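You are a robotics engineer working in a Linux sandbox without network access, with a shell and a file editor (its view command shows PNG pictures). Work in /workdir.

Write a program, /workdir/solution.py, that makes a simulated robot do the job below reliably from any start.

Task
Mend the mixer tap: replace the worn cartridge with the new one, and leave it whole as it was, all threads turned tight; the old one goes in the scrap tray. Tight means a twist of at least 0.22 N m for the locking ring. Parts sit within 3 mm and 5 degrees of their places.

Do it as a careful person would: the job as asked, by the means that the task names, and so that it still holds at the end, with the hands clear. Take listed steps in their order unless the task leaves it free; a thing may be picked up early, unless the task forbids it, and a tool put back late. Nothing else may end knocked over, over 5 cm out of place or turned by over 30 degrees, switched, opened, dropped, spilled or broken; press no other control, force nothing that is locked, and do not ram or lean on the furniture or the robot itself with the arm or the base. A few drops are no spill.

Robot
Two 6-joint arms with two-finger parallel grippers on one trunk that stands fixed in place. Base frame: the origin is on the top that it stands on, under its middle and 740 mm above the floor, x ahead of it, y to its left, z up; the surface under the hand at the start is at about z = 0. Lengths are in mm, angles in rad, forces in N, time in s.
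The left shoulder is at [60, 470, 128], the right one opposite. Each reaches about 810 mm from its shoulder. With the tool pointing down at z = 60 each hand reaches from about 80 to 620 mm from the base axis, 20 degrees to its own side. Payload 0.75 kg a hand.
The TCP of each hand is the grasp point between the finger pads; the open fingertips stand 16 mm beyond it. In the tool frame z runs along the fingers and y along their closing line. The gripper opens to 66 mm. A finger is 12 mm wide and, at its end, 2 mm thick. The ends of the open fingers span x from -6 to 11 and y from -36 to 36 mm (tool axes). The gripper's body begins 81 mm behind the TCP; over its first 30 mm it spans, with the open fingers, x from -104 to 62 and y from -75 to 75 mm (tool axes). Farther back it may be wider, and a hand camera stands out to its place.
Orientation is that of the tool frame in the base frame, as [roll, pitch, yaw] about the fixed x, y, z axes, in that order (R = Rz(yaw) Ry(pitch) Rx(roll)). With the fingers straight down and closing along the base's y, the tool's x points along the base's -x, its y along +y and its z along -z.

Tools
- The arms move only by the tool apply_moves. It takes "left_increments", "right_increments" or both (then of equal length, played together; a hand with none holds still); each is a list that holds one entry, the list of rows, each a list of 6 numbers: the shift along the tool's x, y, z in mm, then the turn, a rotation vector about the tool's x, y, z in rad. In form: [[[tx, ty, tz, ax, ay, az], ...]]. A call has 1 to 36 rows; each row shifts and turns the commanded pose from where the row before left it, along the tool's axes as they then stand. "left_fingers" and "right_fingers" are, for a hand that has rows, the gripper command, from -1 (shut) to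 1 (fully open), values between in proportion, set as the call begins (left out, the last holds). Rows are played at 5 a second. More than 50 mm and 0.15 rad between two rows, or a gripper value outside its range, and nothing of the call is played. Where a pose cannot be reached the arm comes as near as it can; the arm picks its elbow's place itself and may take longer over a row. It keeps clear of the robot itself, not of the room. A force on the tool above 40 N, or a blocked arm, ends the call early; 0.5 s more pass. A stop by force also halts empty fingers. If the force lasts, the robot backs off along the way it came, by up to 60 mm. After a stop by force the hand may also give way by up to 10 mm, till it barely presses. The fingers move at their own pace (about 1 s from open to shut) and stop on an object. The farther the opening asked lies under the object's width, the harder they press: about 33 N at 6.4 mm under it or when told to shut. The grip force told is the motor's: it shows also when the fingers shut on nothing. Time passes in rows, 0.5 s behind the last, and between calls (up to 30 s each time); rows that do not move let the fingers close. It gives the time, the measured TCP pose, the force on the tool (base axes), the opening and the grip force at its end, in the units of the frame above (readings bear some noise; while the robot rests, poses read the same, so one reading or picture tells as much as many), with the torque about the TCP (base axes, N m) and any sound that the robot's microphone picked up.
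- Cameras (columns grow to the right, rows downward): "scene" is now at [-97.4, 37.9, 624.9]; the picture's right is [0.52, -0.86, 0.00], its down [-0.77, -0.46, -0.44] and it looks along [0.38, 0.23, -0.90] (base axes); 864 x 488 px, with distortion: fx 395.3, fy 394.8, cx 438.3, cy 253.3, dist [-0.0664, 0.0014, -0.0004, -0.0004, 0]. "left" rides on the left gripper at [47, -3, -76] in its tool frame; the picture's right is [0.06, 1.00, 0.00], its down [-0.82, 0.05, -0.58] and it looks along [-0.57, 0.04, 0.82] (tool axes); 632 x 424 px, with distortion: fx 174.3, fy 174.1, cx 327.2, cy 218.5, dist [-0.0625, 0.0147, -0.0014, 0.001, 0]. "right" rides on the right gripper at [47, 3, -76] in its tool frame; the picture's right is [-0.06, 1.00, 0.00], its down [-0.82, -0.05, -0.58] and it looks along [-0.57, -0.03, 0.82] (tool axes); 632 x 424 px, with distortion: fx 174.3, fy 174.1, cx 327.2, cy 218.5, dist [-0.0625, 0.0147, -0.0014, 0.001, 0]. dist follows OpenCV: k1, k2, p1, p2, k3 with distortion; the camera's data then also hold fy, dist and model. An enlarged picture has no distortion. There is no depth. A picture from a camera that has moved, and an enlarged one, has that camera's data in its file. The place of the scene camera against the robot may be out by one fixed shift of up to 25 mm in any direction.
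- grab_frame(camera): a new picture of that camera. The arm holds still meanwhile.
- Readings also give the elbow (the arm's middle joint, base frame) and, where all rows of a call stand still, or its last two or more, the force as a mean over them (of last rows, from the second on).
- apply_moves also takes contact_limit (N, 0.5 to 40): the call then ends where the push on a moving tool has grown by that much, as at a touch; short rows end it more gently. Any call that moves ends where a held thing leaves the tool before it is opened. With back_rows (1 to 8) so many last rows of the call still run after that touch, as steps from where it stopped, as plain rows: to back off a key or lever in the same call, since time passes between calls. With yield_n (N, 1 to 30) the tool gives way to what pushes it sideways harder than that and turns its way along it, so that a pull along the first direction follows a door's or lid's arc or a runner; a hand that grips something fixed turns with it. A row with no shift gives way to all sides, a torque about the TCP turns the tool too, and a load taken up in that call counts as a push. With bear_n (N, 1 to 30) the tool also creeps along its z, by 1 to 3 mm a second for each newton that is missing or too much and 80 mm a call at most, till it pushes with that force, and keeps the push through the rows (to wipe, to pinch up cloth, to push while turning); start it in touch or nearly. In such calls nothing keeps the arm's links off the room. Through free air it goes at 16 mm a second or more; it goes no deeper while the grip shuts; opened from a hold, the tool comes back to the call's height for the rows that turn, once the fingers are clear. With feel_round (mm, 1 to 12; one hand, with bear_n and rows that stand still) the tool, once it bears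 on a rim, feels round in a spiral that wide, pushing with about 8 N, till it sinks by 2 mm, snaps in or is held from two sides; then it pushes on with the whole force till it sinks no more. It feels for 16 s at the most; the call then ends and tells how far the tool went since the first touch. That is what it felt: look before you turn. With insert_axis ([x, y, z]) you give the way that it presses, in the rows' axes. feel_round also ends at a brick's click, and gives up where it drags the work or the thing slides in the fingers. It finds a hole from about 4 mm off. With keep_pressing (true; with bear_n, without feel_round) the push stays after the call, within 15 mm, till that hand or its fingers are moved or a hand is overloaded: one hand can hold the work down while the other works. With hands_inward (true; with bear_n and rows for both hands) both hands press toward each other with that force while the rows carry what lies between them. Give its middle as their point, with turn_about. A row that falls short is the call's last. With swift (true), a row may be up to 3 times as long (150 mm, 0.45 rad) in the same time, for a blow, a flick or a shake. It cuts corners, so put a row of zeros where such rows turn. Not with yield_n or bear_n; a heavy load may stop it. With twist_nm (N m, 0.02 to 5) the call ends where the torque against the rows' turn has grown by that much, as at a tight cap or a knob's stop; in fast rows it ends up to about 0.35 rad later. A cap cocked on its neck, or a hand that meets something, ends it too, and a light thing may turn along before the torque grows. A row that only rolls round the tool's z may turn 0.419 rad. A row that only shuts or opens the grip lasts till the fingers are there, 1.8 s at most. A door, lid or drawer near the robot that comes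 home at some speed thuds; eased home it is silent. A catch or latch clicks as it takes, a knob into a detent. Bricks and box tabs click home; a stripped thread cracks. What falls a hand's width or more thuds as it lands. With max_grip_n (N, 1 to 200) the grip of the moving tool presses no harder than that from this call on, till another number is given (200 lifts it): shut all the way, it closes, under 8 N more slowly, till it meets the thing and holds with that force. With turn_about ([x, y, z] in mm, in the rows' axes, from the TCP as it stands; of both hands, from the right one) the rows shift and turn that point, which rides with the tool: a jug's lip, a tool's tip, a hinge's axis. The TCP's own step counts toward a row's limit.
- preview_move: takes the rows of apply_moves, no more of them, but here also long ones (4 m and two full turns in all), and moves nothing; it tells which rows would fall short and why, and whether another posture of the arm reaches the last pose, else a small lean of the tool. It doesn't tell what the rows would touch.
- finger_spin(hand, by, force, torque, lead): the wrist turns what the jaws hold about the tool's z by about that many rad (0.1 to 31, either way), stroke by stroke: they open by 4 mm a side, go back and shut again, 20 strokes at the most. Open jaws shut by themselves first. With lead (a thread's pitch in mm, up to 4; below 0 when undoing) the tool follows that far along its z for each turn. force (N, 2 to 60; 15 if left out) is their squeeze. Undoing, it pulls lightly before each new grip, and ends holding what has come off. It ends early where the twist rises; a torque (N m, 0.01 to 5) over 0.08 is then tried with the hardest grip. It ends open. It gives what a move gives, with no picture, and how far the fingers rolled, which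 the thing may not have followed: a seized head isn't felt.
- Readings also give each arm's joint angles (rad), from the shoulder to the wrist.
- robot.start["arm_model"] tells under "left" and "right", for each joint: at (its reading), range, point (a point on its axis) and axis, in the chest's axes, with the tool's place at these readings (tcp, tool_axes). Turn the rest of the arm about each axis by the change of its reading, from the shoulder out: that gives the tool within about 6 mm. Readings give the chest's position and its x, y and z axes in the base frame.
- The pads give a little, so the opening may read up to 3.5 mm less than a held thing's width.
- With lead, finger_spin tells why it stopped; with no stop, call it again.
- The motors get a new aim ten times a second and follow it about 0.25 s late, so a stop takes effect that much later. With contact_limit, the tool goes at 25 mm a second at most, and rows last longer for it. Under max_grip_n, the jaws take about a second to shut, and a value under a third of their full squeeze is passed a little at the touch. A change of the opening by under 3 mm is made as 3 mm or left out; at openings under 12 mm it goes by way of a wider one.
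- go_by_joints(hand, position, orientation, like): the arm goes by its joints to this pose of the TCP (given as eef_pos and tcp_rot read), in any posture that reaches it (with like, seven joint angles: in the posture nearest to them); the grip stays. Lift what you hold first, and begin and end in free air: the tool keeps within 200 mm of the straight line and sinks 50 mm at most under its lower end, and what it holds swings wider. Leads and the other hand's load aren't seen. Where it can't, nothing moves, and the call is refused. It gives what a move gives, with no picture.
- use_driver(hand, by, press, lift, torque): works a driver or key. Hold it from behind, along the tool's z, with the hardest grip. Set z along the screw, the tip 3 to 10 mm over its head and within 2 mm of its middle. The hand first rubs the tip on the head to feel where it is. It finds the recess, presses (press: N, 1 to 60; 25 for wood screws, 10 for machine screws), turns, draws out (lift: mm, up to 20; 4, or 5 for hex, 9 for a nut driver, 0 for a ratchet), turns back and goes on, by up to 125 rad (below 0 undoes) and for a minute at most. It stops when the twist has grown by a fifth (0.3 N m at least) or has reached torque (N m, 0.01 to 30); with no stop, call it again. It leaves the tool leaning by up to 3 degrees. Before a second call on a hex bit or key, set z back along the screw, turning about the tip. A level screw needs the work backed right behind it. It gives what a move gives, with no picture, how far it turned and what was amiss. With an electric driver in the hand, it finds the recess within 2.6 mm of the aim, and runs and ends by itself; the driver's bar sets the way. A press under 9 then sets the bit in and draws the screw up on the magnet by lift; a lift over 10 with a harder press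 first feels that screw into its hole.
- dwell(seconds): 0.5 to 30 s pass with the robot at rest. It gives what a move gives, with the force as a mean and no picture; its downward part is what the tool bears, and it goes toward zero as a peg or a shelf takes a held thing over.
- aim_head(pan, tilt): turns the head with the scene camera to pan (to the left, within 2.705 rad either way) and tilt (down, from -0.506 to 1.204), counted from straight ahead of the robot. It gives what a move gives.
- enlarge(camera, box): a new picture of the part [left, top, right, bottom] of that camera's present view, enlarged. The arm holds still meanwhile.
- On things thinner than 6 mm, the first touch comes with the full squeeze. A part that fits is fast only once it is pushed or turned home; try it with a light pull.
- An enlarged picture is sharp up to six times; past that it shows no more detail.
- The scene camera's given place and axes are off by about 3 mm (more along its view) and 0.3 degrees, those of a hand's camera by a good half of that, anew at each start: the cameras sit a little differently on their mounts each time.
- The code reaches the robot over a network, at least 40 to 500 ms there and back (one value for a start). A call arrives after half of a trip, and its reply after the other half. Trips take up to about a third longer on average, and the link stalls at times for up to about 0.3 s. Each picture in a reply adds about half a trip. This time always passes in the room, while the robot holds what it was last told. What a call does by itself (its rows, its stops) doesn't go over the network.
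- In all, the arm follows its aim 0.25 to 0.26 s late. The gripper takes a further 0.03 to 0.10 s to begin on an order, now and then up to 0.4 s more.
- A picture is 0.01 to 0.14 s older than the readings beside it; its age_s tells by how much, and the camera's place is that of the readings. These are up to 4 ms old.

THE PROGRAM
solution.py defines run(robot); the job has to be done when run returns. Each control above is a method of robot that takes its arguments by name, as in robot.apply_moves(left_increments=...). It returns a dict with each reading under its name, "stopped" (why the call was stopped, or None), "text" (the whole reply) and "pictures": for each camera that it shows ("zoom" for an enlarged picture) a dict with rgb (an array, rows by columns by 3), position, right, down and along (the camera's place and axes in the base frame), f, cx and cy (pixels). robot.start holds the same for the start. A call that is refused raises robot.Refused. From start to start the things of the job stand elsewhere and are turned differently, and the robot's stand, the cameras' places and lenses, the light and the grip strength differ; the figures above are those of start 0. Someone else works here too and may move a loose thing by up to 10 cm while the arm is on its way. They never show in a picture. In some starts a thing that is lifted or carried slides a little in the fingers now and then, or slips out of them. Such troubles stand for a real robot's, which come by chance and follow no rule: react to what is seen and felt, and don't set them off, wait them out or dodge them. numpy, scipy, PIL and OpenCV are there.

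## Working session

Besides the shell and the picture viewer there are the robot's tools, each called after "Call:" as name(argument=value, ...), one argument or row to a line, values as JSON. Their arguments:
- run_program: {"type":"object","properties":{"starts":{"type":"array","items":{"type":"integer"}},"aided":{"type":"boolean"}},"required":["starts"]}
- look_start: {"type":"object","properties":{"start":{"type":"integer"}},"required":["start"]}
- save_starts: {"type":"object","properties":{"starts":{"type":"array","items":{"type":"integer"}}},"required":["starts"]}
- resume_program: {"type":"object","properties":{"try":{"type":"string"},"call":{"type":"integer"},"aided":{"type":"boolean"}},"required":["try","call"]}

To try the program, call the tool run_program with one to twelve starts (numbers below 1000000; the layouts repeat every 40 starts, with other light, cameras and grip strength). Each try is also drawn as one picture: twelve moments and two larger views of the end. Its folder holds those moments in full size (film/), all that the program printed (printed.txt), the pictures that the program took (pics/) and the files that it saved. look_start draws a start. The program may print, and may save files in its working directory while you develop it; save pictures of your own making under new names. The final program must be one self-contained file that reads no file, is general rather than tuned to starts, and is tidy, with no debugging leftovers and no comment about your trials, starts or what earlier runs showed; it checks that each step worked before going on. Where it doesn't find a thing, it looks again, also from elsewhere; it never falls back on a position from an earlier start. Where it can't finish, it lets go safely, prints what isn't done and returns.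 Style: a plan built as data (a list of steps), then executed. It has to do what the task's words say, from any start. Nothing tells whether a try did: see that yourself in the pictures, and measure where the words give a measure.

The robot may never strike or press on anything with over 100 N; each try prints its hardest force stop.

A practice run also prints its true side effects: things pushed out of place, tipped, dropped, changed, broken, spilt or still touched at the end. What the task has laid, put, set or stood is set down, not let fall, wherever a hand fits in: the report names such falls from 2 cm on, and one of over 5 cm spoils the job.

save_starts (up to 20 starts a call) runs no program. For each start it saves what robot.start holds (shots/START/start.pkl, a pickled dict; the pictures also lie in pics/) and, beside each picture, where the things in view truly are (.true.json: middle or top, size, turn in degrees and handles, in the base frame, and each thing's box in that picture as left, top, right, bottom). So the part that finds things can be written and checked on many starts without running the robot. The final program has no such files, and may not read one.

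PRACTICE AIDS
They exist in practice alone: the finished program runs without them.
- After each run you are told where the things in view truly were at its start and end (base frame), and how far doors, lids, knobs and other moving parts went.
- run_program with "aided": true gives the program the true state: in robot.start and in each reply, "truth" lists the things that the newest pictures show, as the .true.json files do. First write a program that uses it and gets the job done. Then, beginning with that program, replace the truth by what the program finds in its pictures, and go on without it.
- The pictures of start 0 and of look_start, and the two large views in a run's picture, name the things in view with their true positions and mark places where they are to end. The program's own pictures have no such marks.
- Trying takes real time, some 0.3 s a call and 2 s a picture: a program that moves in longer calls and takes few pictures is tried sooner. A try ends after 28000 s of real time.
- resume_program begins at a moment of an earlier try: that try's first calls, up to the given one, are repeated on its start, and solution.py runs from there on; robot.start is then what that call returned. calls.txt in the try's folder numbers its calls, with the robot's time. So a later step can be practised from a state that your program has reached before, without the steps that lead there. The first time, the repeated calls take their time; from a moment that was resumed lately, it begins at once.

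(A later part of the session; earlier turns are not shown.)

```bash
cd /workdir && cat src/70_job.py
```

```text
# ---------------------------------------------------------------- the job

TILTS = [0.0, 0.17, -0.17, 0.34, -0.34, 0.5, -0.5]
PITCH = 2.0 / (2 * np.pi)           # of the ring's thread, per rad
THREAD = 6.0                        # the ring's way from the start of the thread to its seat
STROKE = 2.7                        # the last joint turns this far to either side on the ring
TIGHT = 0.48                        # N m as read: 0.22, the wrist's own friction and a margin


def best_first(options):
    """The things in pairs of a score and a thing, from the highest score down."""
    return [thing for _, thing in sorted(options, key=lambda option: -option[0])]


class Job:
    def __init__(self, robot):
        self.head = Head(robot)
        self.hands = [Hand(robot, side) for side in ("left", "right")]
        self.hands[0].other, self.hands[1].other = self.hands[::-1]
        self.hand = None            # the one that works at the tap
        self.tap = self.table = self.tray = None
        self.places = {}            # where the parts that are off the tap were last seen
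        self.fallen = set()         # those of them that may not stand on their feet

    def seat(self, part):
        return raised(self.tap, part.seat)

    def lose(self, part, pose):
        """Note that a part has fallen from about this pose."""
        self.places[part] = upright([*pose[:2, 3], 0])
        self.fallen.add(part)

    # -- looking

    def spot(self, eye, part, near, reach):
        """The pose of a part that stands within reach of a place, as one camera sees it from where it is; or None."""
        rise, lean = (9, 0.01) if eye is self.hand else (24, 0.05)
        whole = eye.look() if reach > 150 else eye.look(part.bounds(near, reach))
        for guess in Match(whole, part).candidates(near, reach, 3):
            pose = Match(eye.look(part.bounds(guess, 25)), part).standing(guess, 8, rise, lean)
            if pose is not None:
                return pose
        return None

    def over(self, hand, place, wrists, back=0):
        """Poses of the hand, with its last joint at these angles, that look down on a place from about that far back."""
        tools = []
        for wrist in wrists:
            options = []
            for distance, berth in product((back, 0), (165, 210)):
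                toward = placed(upright(place, hand.yaw_for(place, wrist)), [distance, 0, 0])[:2] - hand.chain.shoulder
                near = hand.chain.shoulder + unit(toward) * np.clip(length(toward), 250, 520)
                near = POST + unit(near - POST) * max(length(near - POST), berth)
                options.append(pointing_down([*near, TRAVEL], hand.yaw_for(near, wrist)))
            tools += [tool for tool in options if clearance(tool, 66, self.table.fixed) > 10][:1]
        return tools

    def lookouts(self, hand, part):
        """Poses of the hand from which a part may be seen, each with a place and a reach to search."""
        if part in self.places:
            near = self.places[part]
            for grip in islice(self.grips(hand, part, near), 1):
                yield backed(grip, TRAVEL - 20 - grip[2, 3]), near, 125
        seen = self.spot(self.head, part, self.tap, 450)
        places = [pose[:3, 3] for pose in (seen, self.places.get(part)) if pose is not None]
        for place in places + [self.tap[:3, 3], *around(self.tap[:3, 3], 200)[::2]]:
            for tool in self.over(hand, place, (np.pi - 0.3, 1, -1)):
                yield tool, upright([*place[:2], 0]), 220

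    def search(self, hand, part):
        for tool, near, reach in self.lookouts(hand, part):
            hand.travel(tool, TRAVEL)
            pose = self.spot(hand, part, near, reach)
            if pose is not None:
                self.places[part] = pose if hand is self.hand or near[2, 3] > 20 else hand.level_by(pose)
                return
        self.fallen.add(part)
        raise Trouble("the %s is not to be found" % part.name)

    def see_on_tap(self, part, wrist=None):
        """The pose of a part on the tap in the frame of its seat, or None. With a wrist angle, the hand goes there first."""
        hand, seat = self.hand, self.seat(part)
        for change in (0, 1.0):
            if wrist is not None or change:
                wrist = hand.angles[5] if wrist is None else wrist
                tool = part.grip_at(seat, self.yaw_on_tap(wrist - change * np.sign(wrist + 0.01)))
                hand.travel(part.above(tool, 12), TRAVEL if length((hand.tool - seat)[:2, 3]) > 15 else 0)
            pose = Match(hand.look(part.bounds(raised(seat, 8), 18)), part).standing(raised(seat, 9), 3, 15)
            if pose is not None:
                return inverse(seat) @ pose
        return None

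    def is_on_tap(self, part):
        """Whether a part is on the tap. If it left the fingers there, this is looked at."""
        if part not in self.places:
            return True
        if self.hand.part is part or length((self.places[part] - self.tap)[:2, 3]) > 40:
            return False
        self.use(self.hand)
        self.hand.fingers(part.opening)
        self.hand.travel(pointing_down([*self.tap[:2, 3], TRAVEL + 5], self.hand.yaw_for(self.tap[:2, 3], 0)), TRAVEL)
        if self.see_on_tap(part) is None:
            return False
        del self.places[part]
        self.fallen.discard(part)
        return True

    def is_seated(self, part, play):
        """Whether a part is seen on the tap, the right way round and no more than play over its seat."""
        seen = self.see_on_tap(part, None if length((self.hand.tool - self.tap)[:2, 3]) < 15 else 0)
        if seen is None:
            self.lose(part, self.tap)
            return False
        return seen[2, 3] < play and (part is not LEVER or abs(yaw_of(seen)) < 0.065)

    def check_hold(self, hand):
        """Measure how the part lies in the fingers now. False if that cannot be seen."""
        part = hand.part
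        for margin in (12, 30):
            pose = Match(hand.look(part.bounds(hand.tool @ hand.held, margin)), part).in_fingers(hand.tool, hand.held)
            if pose is not None:
                hand.held = inverse(hand.tool) @ pose
                return True
            hand.feel_hold()
        return False

    def see_tray(self, views):
        for view in views:
            tray = find_tray(view, self.tap, 600) if self.tray is None else find_tray(view, self.tray, 160)
            if tray is not None:
                self.tray = tray
                return True
        return False

    def see_tray_under(self, hand):
        view = hand.look()
        if hand.part is not None:
            view.cover(balls_at(hand.tool @ hand.held, hand.part.balls))
        return self.see_tray([view])

    # -- choosing

    def obstacles(self, but):
        loose = [balls_at(pose, part.balls) for part, pose in self.places.items() if part is not but]
        return np.vstack([self.table.fixed, *loose])

    def grips(self, hand, part, pose):
        """The tool poses in which the hand can take a part from where it stands, the best first."""
        obstacles, found = self.obstacles(part), []
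        obstacles = obstacles[(length(obstacles[:, :2] - pose[:2, 3]) < 260) & (obstacles[:, 2] > pose[2, 3] - 15)]
        obstacles = np.vstack([obstacles, [0, 0, -1e3, 0]])
        for tilt in TILTS:
            for yaw in part.grip_yaws:
                grip = part.grip_at(pose, yaw, tilt)
                gap = min(clearance(grip, part.opening, obstacles), 22,
                          10 + rod_clearance(placed(pose, [0, 0, 2 * part.radius]), -grip[:3, 2], part.radius, obstacles))
                wrist = wrapped(yaw_of(grip) - hand.yaw_for(grip[:2, 3], 0))
                if gap > 0 and abs(wrist) < 2.95:
                    found.append((gap - part.tilt_cost * abs(tilt) - abs(wrist) - 6 * part.blindness(yaw), grip))
        return (grip for grip in best_first(found) if hand.gets_to(grip, TRAVEL))

    def can_take(self, hand, part):
        self.use(hand)
        return next(self.grips(hand, part, self.places[part]), None) is not None

    def parking(self, part, hands):
        """Free places on the table that these hands reach, the best first."""
        self.table.update(self.head.survey())
        obstacles, nearest = (self.obstacles(None), 300) if part in self.fallen else (self.obstacles(part), 220)
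        places = self.table.plan.points[::4, ::4].reshape(-1, 3)
        room = np.minimum(self.table.room(places), cKDTree(obstacles[:, :2]).query(places[:, :2])[0] - 25)
        score = np.minimum(room, 95) - 0.1 * length(places - self.tap[:3, 3]) - 0.3 * np.maximum(200 - length(places[:, :2] - POST), 0)
        for hand in hands:
            distance = length(places[:, :2] - hand.chain.shoulder)
            score -= 0.2 * np.maximum(distance - 430, 0) + 1e3 * ((distance < nearest) | (distance > 560) | (room < 45))
        return (places[k] for k in np.argsort(-score)[:60] if score[k] > -500 and self.table.passable(places[k], self.tap[:3, 3]))

    def tray_places(self):
        """Places on the tray's floor, from its middle outward."""
        return placed(self.tray, sorted(([x, y, 0] for x in span(30, 15) for y in span(12, 12)), key=length))

    def in_tray(self, place, margin):
        return self.tray is not None and bool(np.all(np.abs(placed(inverse(self.tray), place)[:2]) < TRAY - margin))

    def is_scrapped(self):
        return self.in_tray(placed(self.places[WORN], WORN.middle), 15)

    def stance(self, hand, part, held, places):
        """The best pose for putting down a part, held like this, at the first of these places that has room for it."""
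        obstacles, landing = self.obstacles(part), part.landing(held)
        nearest = cKDTree(obstacles[:, :2])
        for least, place in product((12, 3), places):
            found = []
            for wrist in np.arange(-2.4, 2.5, 0.4):
                pose = upright(place, hand.yaw_for(place, wrist) - yaw_of(landing @ inverse(held))) @ landing
                tool, own = pose @ inverse(held), balls_at(pose, part.balls)
                gap = min(clearance(tool, part.opening, obstacles), rod_clearance(place, [0, 0, 1], part.radius, obstacles) + 4, 40)
                if place[2] == 0:
                    gap = min(gap, (self.table.room(own) - own[:, 3]).min(), (nearest.query(own[:, :2])[0] - own[:, 3] - 25).min())
                if gap > least:
                    handy = pose[:2, 2] @ unit(hand.chain.shoulder - place[:2])     # lying with its top toward the arm
                    found.append((gap + 20 * handy - 2 * abs(wrist - hand.angles[5]) - abs(wrist), pose))
            lying = landing[2, 2] < 0.5 and least > 3
            for pose in best_first(found)[:3 if lying else None]:
                if hand.gets_to(pose @ inverse(held), TRAVEL) and (not lying or self.fallen_grip(self.hand, part, pose, 1) is not None):
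                    return pose
        return None

    def yaw_on_tap(self, wrist):
        """The tool's yaw against the tap when the last joint stands at wrist."""
        return self.hand.yaw_for(self.tap[:2, 3], wrist) - yaw_of(self.tap)

    # -- handling

    def use(self, hand):
        """Get a hand ready for work: empty, with its camera measured and the other hand out of its way."""
        hand.other.withdraw()
        if hand.part is not None:
            self.put_aside(hand, [hand])
        if not hand.measured:
            Calibration(hand).add_fingers(hand.look(finger_edges(hand.width)[0]))

    def grasp(self, hand, part, pose, grip):
        """From just above a part at a pose, go down to a grip and shut the fingers."""
        hand.settle(part.above(grip, 8), 0.8)
        if hand.lower(grip, 4, slanting=True):
            if hand.tool[2, 3] > grip[2, 3] + 5:
                raise Trouble("the fingers met something at the %s" % part.name)
            grip = at_height(grip, hand.tool[2, 3] + 2)
        for _ in range(4):
            hand.settle(grip, 0.8, 1.3)
            excess = hand.fingers(0) - part.width
            if abs(excess) < 2.5:
                hand.held = inverse(hand.tool) @ pose
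                return
            if hand.width < 4:
                break
            hand.fingers(part.opening)
            grip = backed(grip, 2 * np.sign(excess))        # the parts are wider toward the foot
        raise Trouble("the fingers missed the %s" % part.name)

    def let_go(self, hand, part):
        hand.fingers(max(part.opening, hand.width + 20))
        hand.part = None
        hand.move(part.above(hand.tool, 12), 6)

    def carry(self, hand, pose):
        """Take the carried part to a pose, and see there how it lies in the fingers."""
        hand.travel(pose @ inverse(hand.held), TRAVEL + max(0, hand.held[2, 3] - 62))
        return self.check_hold(hand)

    def set_down(self, hand, pose):
        """Stand the carried part, which hangs over a pose, there."""
        part, doubt = hand.part, 24 if hand.part in self.fallen else 10
        hand.move(raised(pose, doubt + 2) @ inverse(hand.held), 6)
        hand.settle(raised(pose, doubt) @ inverse(hand.held), 1.5, 3)
        if not hand.lower(raised(pose, -doubt - 2) @ inverse(hand.held), 2) or (hand.tool @ hand.held)[2, 3] > pose[2, 3] + doubt - 2:
            raise Trouble("the %s did not come down on its foot" % part.name)
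        hand.press(0)
        self.places[part] = upright([*(hand.tool @ hand.held)[:2, 3], pose[2, 3]], yaw_of(hand.tool @ hand.held))
        self.let_go(hand, part)

    def put_aside(self, hand, hands):
        pose = self.stance(hand, hand.part, hand.held, self.parking(hand.part, hands))
        if pose is None:
            raise Trouble("there is no room for the %s" % hand.part.name)
        self.carry(hand, raised(pose, 30))
        self.set_down(hand, pose)

    def pick(self, hand, part):
        """Find a part and lift it. False if it has to be looked for again or stands out of this hand's reach."""
        self.use(hand)
        hand.fingers(part.opening)
        self.search(hand, part)
        pose = self.places[part]
        grip = next(self.grips(hand, part, pose), None)
        if grip is None:
            return False
        high = backed(grip, TRAVEL - 20 - grip[2, 3])
        hand.travel(high, 0 if length((high - hand.tool)[:2, 3]) < 20 else TRAVEL)
        hand.move(part.above(grip, 16))
        seen = Match(hand.look(part.bounds(pose, 18)), part).standing(pose, 9, 6, 0.01 if hand is self.hand else 0.03)
        if seen is None:
            hand.move(high)
            return False
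        self.places[part] = seen
        turn = wrapped(yaw_of(seen) - yaw_of(pose)) if part is LEVER else 0
        self.grasp(hand, part, seen, upright(seen[:3, 3], turn) @ frame(-pose[:3, 3]) @ grip)
        hand.part = part
        hand.move(backed(hand.tool, 8), 3)
        hand.move(backed(hand.tool, 30 if abs(grip[2, 2]) > 0.995 else 110))
        self.check_hold(hand)
        return True

    def fetch(self, hand, part):
< truncated lines 296-373 >
...   hand = self.hand
        if part is RING:
            self.unscrew()
        else:
            self.pull_loose(part)
        hand.part, self.places[part] = part, self.tap
        clear = upright([*self.tap[:2, 3], part.seat + part.clear], yaw_of(hand.tool @ hand.held))
        if not any(hand.move(clear @ inverse(hand.held), 3) for _ in range(3)):
            raise Trouble("the %s is stuck on the tap" % part.name)
        self.check_hold(hand)

    def bring_over(self, part, gap):
        """Fetch a part and hold it exactly that far above its seat. Gives the tool's pose for the seated part."""
        hand = self.hand
        self.fetch(hand, part)
        if part is RING:
            yaws = [self.yaw_on_tap(STROKE) - yaw_of(inverse(hand.held))] if hand.held[2, 2] < -0.992 else []
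        else:
            yaws = [0] if part is LEVER else [0, np.pi]
        seats = [self.seat(part) @ upright([0, 0, 0], yaw) for yaw in yaws]
        seats = [seat for seat in seats if all(hand.reaches(raised(seat, z) @ inverse(hand.held)) for z in (0, gap))]
        if not seats:
            raise Trouble("the %s cannot be brought to its seat in this grip" % part.name)
        seat = min(seats, key=lambda seat: abs(hand.true.solve(seat @ inverse(hand.held))[5]))
        if not self.carry(hand, raised(seat, gap + 6)):
            raise Trouble("it cannot be seen how the %s lies in the fingers" % part.name)
        hand.settle(raised(seat, gap) @ inverse(hand.held), 0.4)
        return seat @ inverse(hand.held)

    def push(self, most):
        """Push harder and harder. True as soon as the part is heard to snap in."""
        hand, snapped = self.hand, False
        for force in np.arange(3, most + 1, 2):
            hand.press(force)
            snapped = "snap" in hand.heard
            if snapped:
                break
        hand.press(0)
        return snapped

    def leave_on_tap(self, part, play):
        self.places.pop(part, None)
        self.let_go(self.hand, part)
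        if not self.is_seated(part, play):
            raise Trouble("the %s does not sit right" % part.name)

    def tighten(self, rise):
        """Turn the ring, which stands that far over its seat, down till the twist is there."""
        hand, turned = self.hand, 0.0
        for _ in range(150):
            if -hand.twist > TIGHT:
                return hand.press(0)
            left = rise / PITCH - turned
            if hand.angles[5] < 0.1 - STROKE or length((hand.tool - self.tap)[:2, 3]) > 3.5:
                self.take_new_hold(STROKE, max(left, 0) * PITCH)
            before = hand.angles[5]
            if -hand.twist < 0.2:
                turn = min(np.clip(left - 1.8, 0.15, 0.9), before + STROKE, 0.04 + max(turned, 0))
                hand.roll(turn, 3, PITCH * turn, twist_nm=0.6)
            else:
                hand.roll(0.02)
            turned += before - hand.angles[5]
        raise Trouble("the locking ring does not get tight")

    def free_hands(self):
        """After trouble: put down what is carried, open the fingers and lift the hands."""
        for hand in self.hands:
            if hand.part is not None and hand.fingers(0) < 4:
                self.lose(hand.part, hand.tool)
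                hand.part = None
            if hand.part is not None:
                hand.move(backed(hand.tool, np.clip(TRAVEL - 15 - hand.tool[2, 3], 0, 60)), 4)
                self.put_aside(hand, [hand])
            if hand.tool[2, 3] < TRAVEL - 30:
                hand.press(0)
                hand.fingers(min(hand.width + 20, 66))
                hand.move(backed(hand.tool, TRAVEL - 20 - hand.tool[2, 3]), 8)

    # -- fallen parts

    def likely_places(self, part):
        """Where the middle of a fallen part may lie: where the table has changed, then where the head does not see."""
        self.finish()
        views = self.head.survey()
        self.see_tray(views)
        known = [(other, self.seat(other)) for other in (LEVER, RING)] + [item for item in self.places.items() if item[0] is not part]
        for view, (other, pose) in product(views, known):
            view.cover(balls_at(pose, other.balls))
        eye, fall = views[0].pose[:3, 3], self.places.get(part, self.tap)[:3, 3] * [1, 1, 0]
        patches = sorted(self.table.newcomers(views), key=lambda patch: length(patch - fall))[:7]
        for patch in patches + [eye + (fall - eye) * eye[2] / (eye[2] - height) for height in (20, 130)]:
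            for floor, side in ((0, 1), (BLOCK_TOP, -1)):
                place = np.r_[(patch + (eye - patch) * (floor + MIDDLE) / eye[2])[:2], floor + MIDDLE]
                if side * (np.abs(placed(inverse(self.tap), place)[:2]) - BLOCK).max() > -12:
                    yield place
        yield placed(self.tap, [0, 0, 160])

    def see_fallen(self, hand, part, place):
        """The sighting of a part that lies near a place, or None."""
        high = place[2] > BLOCK_TOP + 50
        tools = self.over(hand, place, (-2.1, 0, 2.1), 10 if high else 70)
        if len(tools) < 2 or length(place[:2] - hand.chain.shoulder) > 630:
            return None
        self.use(hand)
        hand.fingers(66)
        sighting = Sighting(part, place, 25 if high else 3 if hand is self.hand else 8)
        for tool in tools:
            hand.travel(tool, TRAVEL)
            sighting.add(hand, 45)
        return sighting if sighting.settle() else None

    def fallen_grip(self, hand, part, pose, most_lean=np.pi):
        """The best pose in which the hand can take a fallen part, so that it is put down with little lean; or None."""
        floor, middle, found = part.lowest(pose), placed(pose, part.middle), []
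        obstacles = np.vstack([self.obstacles(part)] + [balls_at(self.tray, RIM_BALLS)] * (self.tray is not None))
        gaps = length(obstacles[:, :3] - middle) - obstacles[:, 3]
        obstacles = obstacles[(gaps > 0) & (gaps < 300) & (obstacles[:, 2] > floor - 15)]
        obstacles = np.vstack([obstacles, balls_at(pose, part.spurs), [0, 0, -1e3, 0]])
        for waist, yaw, swing in product(part.waists, span(np.pi, 0.175), span(2.45, 0.1)):
            tool = backed(pointing_down([0, 0, waist], yaw) @ frame([0, 0, 0], rotation([0, swing, 0])), 6)
            grip = pose @ tool
            slant = np.arccos(np.clip(-grip[2, 2], -1, 1))
            if slant > (0.87 if hand is self.hand else 0.35) or hand_height(grip) < floor + 1:
                continue
            landing = part.landing(inverse(tool))
            gap = min(clearance(grip, 66, obstacles), hand_height(grip) - floor, hand_height(landing @ tool), 5)
            lean = np.arccos(np.clip(landing[2, 2], -1, 1))
            if gap > 0.5 and lean < most_lean:
                found.append((gap - 12 * lean - 2 * slant - 6 * abs(grip[2, 1]) - 0.1 * placed(landing, part.middle)[2], grip))
        for grip in best_first(found):
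            start = backed(grip, 55)
            if all(clearance(raised(start, z), 66, obstacles) > 5 for z in range(0, 200, 40)):
                if hand.reaches(grip, 0.08) and hand.gets_to(start, TRAVEL) and hand.gets_to(grip, TRAVEL):
                    return grip
        return None

    def close_in(self, hand, sighting):
        """Go to a fallen part and look again. Gives the grip for it, or None if it is out of reach."""
        part = sighting.part
        for _ in range(3):
            pose = sighting.pose
            grip = self.fallen_grip(hand, part, pose)
            if grip is None:
                break
            hand.travel(backed(grip, 55), TRAVEL)
            sighting.place = np.r_[placed(pose, part.middle)[:2], sighting.place[2]]
            sighting.add(hand, 20)
            if not sighting.settle():
                raise Trouble("the %s is no longer where it was seen" % part.name)
            if part.alike(sighting.pose[:3, :3], pose[:3, :3]):
                return frame(placed(sighting.pose, [0, 0, part.waists[0]]) - placed(pose, [0, 0, part.waists[0]])) @ grip
        return None

    def turn_over(self, hand, sighting):
        """Take a fallen part and put it down on its foot, or else on its side in a better place. False if it is out of reach."""
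        part, grip = sighting.part, self.close_in(hand, sighting)
        if grip is None:
            return False
        hand.move(backed(grip, 45))
        hand.settle(backed(grip, 40), 1.0)
        if not hand.lower(grip, 3, slanting=True):
            hand.settle(grip, 1.0)
        hand.press(0)
        if hand.fingers(0) < 25:
            raise Trouble("the fingers missed the %s" % part.name)
        hand.part, hand.held = part, inverse(hand.tool) @ sighting.pose
        hand.move(raised(hand.tool, 10), 3)
        hand.move(backed(hand.tool, 50))
        self.put_aside(hand, [self.hand, hand])
        return True

    def stand_up(self, part):
        """Find a fallen part and handle it till it is seen to stand on its foot. The worn cartridge may also lie in the tray."""
        for _ in range(5):
            for place, hand in product(self.likely_places(part), (self.hand, self.hand.other)):
                sighting = self.see_fallen(hand, part, place)
                if sighting is None:
                    continue
                pose = self.places[part] = sighting.pose
                if pose[2, 2] > 0.97 and sighting.floor <= BLOCK_TOP:
                    self.places[part] = upright([*pose[:2, 3], sighting.floor], yaw_of(pose))
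                    return self.fallen.remove(part)
                if part is WORN and self.is_scrapped():
                    return self.fallen.remove(part)
                if self.turn_over(hand, sighting):
                    break
            else:
                raise Trouble("the %s has fallen where it cannot be seen or reached" % part.name)
        raise Trouble("the %s does not stay on its foot" % part.name)

    # -- the steps of the plan

    def find_tap(self):
        views = self.head.survey()
        self.tap, score = max(map(find_block, views), key=lambda sighting: sighting[1])
        if score < 0.85:
            raise Trouble("the tap is not in sight")
        hub = placed(self.tap, [0, 0, HUB_TOP])
        close = self.head.look(around(hub, 70))
        mark = find_mark(close, hub, 70)
        if mark is not None:
            self.tap = at_height(mark_pose(close, mark, HUB_TOP), 0)
        able = [hand for hand in self.hands if hand.reaches(pointing_down(hub + [0, 0, 20], hand.yaw_for(hub, 0)))]
        if not able:
            raise Trouble("neither arm reaches the tap")
        goal = self.tray if self.see_tray(views) else self.tap
        self.hand = min(able, key=lambda hand: length(goal[:2, 3] - hand.chain.shoulder))

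    def calibrate(self):
        self.finish()
        hand, calibration, overviews = self.hand, Calibration(self.hand), self.head.survey()
        calibration.origin = self.tap
        for wrist, aside, height in [(0, 0, 255), (-2.1, 20, 236), (0, 20, 236), (2.1, 20, 236),
                                     (1, 0, 250), (-1, 10, 250), (2.8, 0, 240)]:
            middle = calibration.tap[:3, 3]
            yaw = hand.yaw_for(middle, wrist)
            hand.travel(pointing_down(middle + rotation([0, 0, yaw]) @ [-aside / 2, aside, height], yaw), height)
            if not calibration.fingers:
                calibration.add_fingers(hand.look(finger_edges(hand.width)[0]))
            calibration.add_tap(hand.look(np.vstack([around(middle + [0, 0, BLOCK_TOP], 105), around(middle + [0, 0, HUB_TOP], 30)])))
            if calibration.agreeing() >= 4:
                break
        else:
            raise Trouble("the pictures of the tap do not agree")
        self.head.shift = calibration.tap[:3, 3] - self.tap[:3, 3]
        for view in overviews:
            view.pose = frame(self.head.shift) @ view.pose
        self.tap = calibration.tap
        self.table = Table(overviews, self.tap)

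    def find_new(self):
        pose = self.spot(self.hand, NEW, self.tap, 260)
        if pose is None:
            self.search(self.hand, NEW)
        else:
            self.places[NEW] = pose

    def remove(self, part):
        if self.is_on_tap(part):
            self.take_off(part)
        elif part in self.fallen:
            self.stand_up(part)
        if self.hand.part is part:
            self.put_aside(self.hand, [self.hand])

    def scrap_worn(self):
        if self.tray is None and not self.see_tray(self.head.survey()):
            raise Trouble("the scrap tray is not in sight")
        for _ in range(5):
            if WORN in self.fallen and not self.is_on_tap(WORN):
                self.stand_up(WORN)
                if self.is_scrapped():
                    return
            plain = inverse(WORN.grip_at(np.eye(4), 0))
            able = [hand for hand in (self.hand, self.hand.other) if self.stance(hand, WORN, plain, self.tray_places()) is not None]
            if not able:
                raise Trouble("the scrap tray cannot be reached")
            hand = able[0]
            self.fetch(hand, WORN)
            pose = self.stance(hand, WORN, hand.held, self.tray_places())
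            if pose is None:
                raise Trouble("the scrap tray cannot be reached in this grip")
            self.carry(hand, raised(pose, 45))
            if not self.see_tray_under(hand):
                hand.move(at_height(hand.tool, TRAVEL - 10))
                if not self.see_tray_under(hand):
                    self.see_tray(self.head.survey())
            elif self.in_tray(pose[:3, 3], 32):
                self.set_down(hand, pose)
                self.see_tray_under(hand)
                if self.is_scrapped():
                    return
        raise Trouble("the worn cartridge is not in the scrap tray")

    def fit_new(self):
        hand = self.hand
        if self.is_on_tap(NEW) and self.is_seated(NEW, 4.5):
            return
        tool = self.bring_over(NEW, 38)
        hand.lower(raised(tool, 1), 2, 10)
        self.push(7)
        if hand.tool[2, 3] > tool[2, 3] + 5.5:
            raise Trouble("the new cartridge does not go in")
        self.leave_on_tap(NEW, 4.5)

    def fit_ring(self):
        hand = self.hand
        if self.is_on_tap(RING) and self.is_seated(RING, 1.5):
            rise = self.grip_on_tap(RING, STROKE)
        else:
            tool, rise = self.bring_over(RING, 55), THREAD
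            hand.lower(tool, 2.5, 6)
            if hand.tool[2, 3] > tool[2, 3] + THREAD + 4:
                raise Trouble("the locking ring does not go over the cartridge")
            hand.part = None
            del self.places[RING]
        self.tighten(rise)
        self.leave_on_tap(RING, 1.5)

    def fit_lever(self):
        tool = self.bring_over(LEVER, 30)
        self.hand.lower(raised(tool, 2), 2.5, 10)
        if not self.push(33):
            raise Trouble("the lever does not snap on")
        self.leave_on_tap(LEVER, 2)

    def finish(self):
        for hand in self.hands:
            hand.withdraw()
```

```bash
cd /workdir && sed -n 292,378p src/70_job.py; cat src/80_plan.py src/60_table.py src/50_models.py
```

```text
        self.check_hold(hand)
        return True

    def fetch(self, hand, part):
        """Get a part into this hand from wherever it is, by way of the other hand if need be."""
        other = hand.other
        for _ in range(8):
            if hand.part is part:
                return
            if other.part is part:
                self.put_aside(other, self.hands)
            elif self.is_on_tap(part):
                self.take_off(part)
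            elif part in self.fallen:
                self.stand_up(part)
            elif not self.can_take(hand, part) and self.can_take(other, part):
                self.pick(other, part)
            else:
                self.pick(hand, part)
        raise Trouble("the %s cannot be picked up" % part.name)

    def grip_on_tap(self, part, wrist):
        """Take hold of a part on the tap, with the last joint as near to wrist as may be. Gives its height over its seat."""
        hand = self.hand
        self.use(hand)
        hand.fingers(part.opening)

        def wrist_for(yaw):
            """The wrist angle that suits the part when it is turned by yaw."""
            return wrist if part is RING else wrist + wrapped(yaw - self.yaw_on_tap(wrist), np.pi)

        seen = self.see_on_tap(part, wrist_for(0))
        if seen is None:
            raise Trouble("the %s is not to be seen on the tap" % part.name)
        pose = self.seat(part) @ upright([0, 0, seen[2, 3]], yaw_of(seen))
        grip = part.grip_at(at_height(self.tap, pose[2, 3]), self.yaw_on_tap(wrist_for(yaw_of(seen))))
        if length(difference(part.above(grip, 12), hand.tool)[3:]) > 0.1:
            hand.travel(part.above(grip, 12), 0)
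        self.grasp(hand, part, pose, grip)
        return seen[2, 3]

    def take_new_hold(self, wrist, rise):
        """Open, swing the last joint round and take hold of the ring, which stands that far over its seat, again."""
        hand, pose = self.hand, raised(self.seat(RING), rise)
        hand.press(0)
        hand.fingers(RING.opening)
        hand.roll(hand.angles[5] - wrist, pace=0.41)
        hand.settle(RING.grip_at(pose, self.yaw_on_tap(wrist)), 1.0, 2.0)
        if abs(hand.fingers(0) - RING.width) > 3:
            raise Trouble("the fingers missed the locking ring")
        hand.held = inverse(hand.tool) @ pose

    def pull_loose(self, part):
        hand = self.hand
        self.grip_on_tap(part, 0)
        level = hand.tool[2, 3]
        for force in np.arange(1, 30, 1.5):
            hand.press(-force)
            if hand.tool[2, 3] > level + 2.5:
                return
        raise Trouble("the %s does not come off" % part.name)

    def unscrew(self):
        hand = self.hand
        rise = self.grip_on_tap(RING, -STROKE)
        for _ in range(8):
            start = hand.angles[5]
            for _ in range(3):
                turn = min(STROKE - hand.angles[5], 2 * STROKE / 3)
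                hand.roll(-turn, 0, -PITCH * turn)
            rise = min(rise + PITCH * (hand.angles[5] - start), THREAD)
            if rise > THREAD - 0.6:
                level = hand.tool[2, 3]
                hand.move(raised(hand.tool, 8), 3)
                if hand.tool[2, 3] > level + 4.5:
                    return
            self.take_new_hold(-STROKE, rise)
        raise Trouble("the locking ring does not come off")

    def take_off(self, part):
        """Loosen a part and lift it clear of the tap."""
        hand = self.hand
        if part is RING:
            self.unscrew()
        else:
            self.pull_loose(part)
        hand.part, self.places[part] = part, self.tap
PLAN = [
    ("find the tap", Job.find_tap),
    ("measure the arm against the tap", Job.calibrate),
    ("find the new cartridge", Job.find_new),
    ("pull the lever off and put it aside", Job.remove, LEVER),
    ("unscrew the locking ring and put it aside", Job.remove, RING),
    ("pull the worn cartridge out and put it in the scrap tray", Job.scrap_worn),
    ("put the new cartridge in", Job.fit_new),
    ("screw the locking ring tight", Job.fit_ring),
    ("push the lever on", Job.fit_lever),
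    ("take the hands away", Job.finish),
]
ATTEMPTS = 4


def attempt(robot, action, *arguments):
    """Do an action. False, with the reason printed, if it ran into trouble."""
    try:
        action(*arguments)
        return True
    except (Trouble, robot.Refused) as trouble:
        print("Trouble: %s." % trouble)
        return False


def run(robot):
    job = Job(robot)
    for number, (_, step, *arguments) in enumerate(PLAN):
        for _ in range(ATTEMPTS):
            if attempt(robot, step, job, *arguments):
                break
            attempt(robot, job.free_hands)
        else:
            attempt(robot, job.finish)
            print("Not done: %s." % "; ".join(name for name, *_ in PLAN[number:]))
            return
    print("The tap is mended.")
# ---------------------------------------------------------------- keeping clear

TAP_BALLS = np.vstack([balls([0, 0, 60], [0, 0, 165], 26), balls([0, 0, 75], [192, 0, 124], 12),
                       balls([192, 0, 124], [192, 0, 102], 11)]
                      + [balls([-65, y, 20], [65, y, 20], 26) for y in range(-55, 56, 22)])
POST_BALLS = np.vstack([balls([0, 0, 0], [0, 0, 35], 45), balls([0, 0, 40], [-160, 0, 560], 30)])
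TRAY = np.array([70.0, 50.0])       # half sizes
TRAY_FLOOR, TRAY_RIM = 4.0, 24.0
RIM_BALLS = np.vstack([balls([*TRAY * [x, y], 15], [*TRAY * [-y, x], 15], 6) for x, y in product((1, -1), (1, -1))])


def clearance(tool, opening, obstacles):
    """The least gap between the obstacles and the hand, on its way along its axis to this pose."""
    x, y, z = placed(inverse(tool), obstacles[:, :3]).T
    back = np.clip(FINGERTIP - z, 0, 97)
    fingers = [np.maximum(-2 - 0.17 * back - x, x - 9 - 0.21 * back), np.abs(y) - opening / 2 - 3 - 0.41 * back, z - FINGERTIP]
    body = [np.maximum(-104 - x, x - 62), np.abs(y) - 75, z + 81]
    camera = [np.abs(x - 47) - 20, np.abs(y) - 22, z + 58]
    boxes = np.array([fingers, body, camera]).transpose(0, 2, 1)
    return (length(np.maximum(boxes, 0)) + np.minimum(boxes.max(2), 0) - obstacles[:, 3]).min()


def hand_height(tool):
    """How high the lowest point of the open hand is."""
    return placed(tool, np.vstack([lattice([-2, 9], [-36, 36], [FINGERTIP]), lattice([-108, 66], [-79, 79], [-78])]))[:, 2].min()


def rod_clearance(middle, direction, radius, obstacles):
    """The least gap between the obstacles and a thing that is drawn away in this direction."""
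    offsets = obstacles[:, :3] - middle
    return (length(offsets - np.maximum(offsets @ direction, 0)[:, None] * direction) - obstacles[:, 3] - radius).min()


class Table:
    """Where the table top is bare, and how high the unknown things on it may stand."""

    def __init__(self, views, tap):
        self.plan, self.bare, self.first = Plan([250, 0], 650, 5, 0), 0, views
        self.update(views)
        low = cv2.dilate(self._seen(views, "red", "blue"), np.ones((7, 7)))
        near_tap = np.all(np.abs(placed(inverse(tap), self.plan.points)[..., :2]) < BLOCK + 30, axis=2)
        regions = cv2.connectedComponents(low | (self.bare > 0) | near_tap)[1]
        unknown = (regions != regions[near_tap][0]).astype(np.uint8)
        self.open = cv2.dilate(unknown, np.ones((3, 3))) == 0
        height = np.minimum(2.75 * cv2.distanceTransform(unknown, cv2.DIST_L2, 5) * self.plan.cell, 270)
        slopes = (height > 40) & (cv2.erode(height, np.ones((5, 5))) < 270)
        tops = np.dstack([self.plan.points[..., :2], height, np.full(height.shape, 4.0)])
        self.unknown = tops[::2, ::2][slopes[::2, ::2]]
        self.fixed = np.vstack([self.unknown, POST_BALLS, balls_at(tap, TAP_BALLS)])

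    def _seen(self, views, *colours):
        """Where one of the pictures shows one of these colours."""
        maps = [self.plan.map(view, getattr(view.colours, colour)) for view, colour in product(views, colours)]
        return (np.max(maps, axis=0) > 0.5).astype(np.uint8)

    def update(self, views):
        """Take in new pictures. Where an arm hides the table, what was seen before holds."""
        arm = cv2.dilate(cv2.erode(self._seen(views, "dark", "grey"), np.ones((13, 13))), np.ones((25, 25)))
        bare = self._seen(views, "wood") | arm & (self.bare > 0)
        self.bare = cv2.distanceTransform(cv2.morphologyEx(bare, cv2.MORPH_CLOSE, np.ones((5, 5))), cv2.DIST_L2, 5) * self.plan.cell

    def newcomers(self, views):
        """The places at which new pictures show something small that the first ones did not."""
        changed = False
        for view, first in zip(views, self.first):
            now, before = (np.dstack([each.read(image, self.plan.points) for image in each.colours.tones]) for each in (view, first))
            open_to_view = self.open & (view.read(view.covered | view.colours.red, self.plan.points) == 0)
            changed |= (length(now - before) > 0.3) & (length(now) > 0.3) & open_to_view
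        for patch in blobs(cv2.morphologyEx(changed.astype(np.uint8), cv2.MORPH_OPEN, np.ones((3, 3))), 12):
            places = self.plan.points[0, 0] + self.plan.cell * np.pad(patch, [(0, 0), (0, 1)])
            while 12 <= len(places) < 600:
                distances = length(places - places[:, None])
                densest = np.exp(-(distances / 25) ** 2).sum(1).argmax()
                yield places[densest]
                places = places[distances[densest] > 55]

    def room(self, places):
        """How far these places are from the nearest spot that is not bare table."""
        return np.nan_to_num(sample(self.bare, (places[..., :2] - self.plan.points[0, 0, :2]) / self.plan.cell))

    def passable(self, start, end):
        """Whether a thing can be carried straight from one place to the other."""
        tall = self.unknown[self.unknown[:, 2] > 140, :2]
        return all(length(tall - place).min(initial=1e3) > 70 for place in np.linspace(start[:2], end[:2], 15))


def find_tray(view, near, reach):
    """The pose of the red tray within reach of a pose, or None. The picture may show only a part of it."""
    red = (view.colours.redness > 0.27) & (view.colours.yellowness < 0.12) & (view.covered == 0)
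    for blob in blobs(red, 150)[:4]:
        plan = Plan(np.median(view.on_level(blob[::7], TRAY_RIM), axis=0), 170, 3, TRAY_RIM)
        votes = plan.map(view, (1.0 - view.covered) * (2.0 * red - 1))
        pose, _ = plan.best_rectangle(votes, -0.6 * votes, TRAY, 15, np.radians(np.arange(0, 180, 5)))
        inside = votes[np.all(np.abs(placed(inverse(pose), plan.points)[..., :2]) < TRAY, axis=2)]
        if np.sum(inside > 0) > 0.8 * max(np.sum(inside != 0), 0.3 * len(inside)) and length((pose - near)[:2, 3]) < reach:
            return at_height(pose, TRAY_FLOOR)
    return None


# ---------------------------------------------------------------- shapes

BLOCK = np.array([84.1, 74.1])      # half sizes of the stone block, along and across the spout
BLOCK_TOP = 40.0
HUB_TOP = 191.0                     # with the hot and cold mark on it
MARK_PITCH = 5.3                    # from the middle of the red square to that of the blue one
NO_EDGES = (np.zeros((0, 3)), np.zeros((0, 3)))


def finger_outline(width, beyond=(22, 30)):
    """The corners of the outline of each fingertip as the hand camera sees it, in the tool frame."""
    outer, inner = beyond
    one = np.array([[8.3 + 0.21 * outer, 2 + 0.41 * outer, FINGERTIP - outer], [8.3, 2, FINGERTIP], [8.3, 0, FINGERTIP],
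                    [-1.35, 0, FINGERTIP], [-1.35 - 0.17 * inner, 0, FINGERTIP - inner]]) + [0, width / 2, 0]
    return one, one[::-1] * [1, -1, 1]


def finger_edges(width):
    return lines(1.0, *(corners[k:k + 2] for corners in finger_outline(width) for k in (0, 2, 3)))


def finger_mask(view, hand):
    """The pixels that the fingers cover, with a margin."""
    mask = np.zeros(view.rgb.shape[:2], np.uint8)
    for corners, side in zip(finger_outline(hand.width, (60, 80)), (1, -1)):
        ring = np.vstack([corners, [10, side * 90, -60]])
        points = np.vstack([np.linspace(a, b, 12) for a, b in zip(ring, np.roll(ring, -1, 0))])
        cv2.fillPoly(mask, [view.pixels(points, hand.mount).round().astype(np.int32)], 1)
    size = 2 * int(view.focal[0] / 130) + 3
    return cv2.dilate(mask, np.ones((size, size), np.uint8))


def balls(start, end, radius):
    """A rod as a row of balls: x, y, z and radius."""
    centres = np.linspace(start, end, int(length(np.subtract(end, start)) / 8) + 2)
    return np.column_stack([centres, np.full(len(centres), float(radius))])


def balls_at(pose, local):
    return np.column_stack([placed(pose, local[:, :3]), local[:, 3]])


def circles(*sizes):
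    """Points on level circles, given by radius and height, and their directions."""
    rings = [(radius, height, angle) for radius, height in sizes
             for angle in np.linspace(0, 2 * np.pi, int(2 * radius) + 24, endpoint=False)]
    radius, height, angle = np.array(rings).T
    cos, sin = np.cos(angle), np.sin(angle)
    return np.column_stack([radius * cos, radius * sin, height]), np.column_stack([-sin, cos, 0 * cos])


def lines(spacing, *chains):
    return joined(*(polyline(corners, spacing) for corners in chains))


def flank_lines(eye, drums):
    """The straight outlines of drums (radius, foot, top) as seen from an eye."""
    chains = []
    for radius, foot, top in drums:
        for side in (1, -1) if length(eye[:2]) > radius else ():
            angle = np.arctan2(eye[1], eye[0]) + side * np.arccos(radius / length(eye[:2]))
            chains.append([[radius * np.cos(angle), radius * np.sin(angle), z] for z in (foot, top)])
    return lines(1.0, *chains)


def joined(*edges):
    return tuple(np.vstack(part) for part in zip(NO_EDGES, *edges))


def hidden(points, eye, drums):
    """Which points lie behind one of the drums (radius, foot, top) as seen from an eye."""
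    rays, covered = eye - points + 1e-6, np.zeros(len(points), bool)
    nearest = -(points[:, :2] * rays[:, :2]).sum(1) / (rays[:, :2] ** 2).sum(1)
    for radius, *ends in drums:
        enters, leaves = np.sort((np.array(ends)[:, None] - points[:, 2]) / rays[:, 2], axis=0)
        share = np.clip(nearest, np.maximum(enters, 0), leaves)
        covered |= (leaves > 0) & (length(points[:, :2] + rays[:, :2] * share[:, None]) < radius)
    return covered
```

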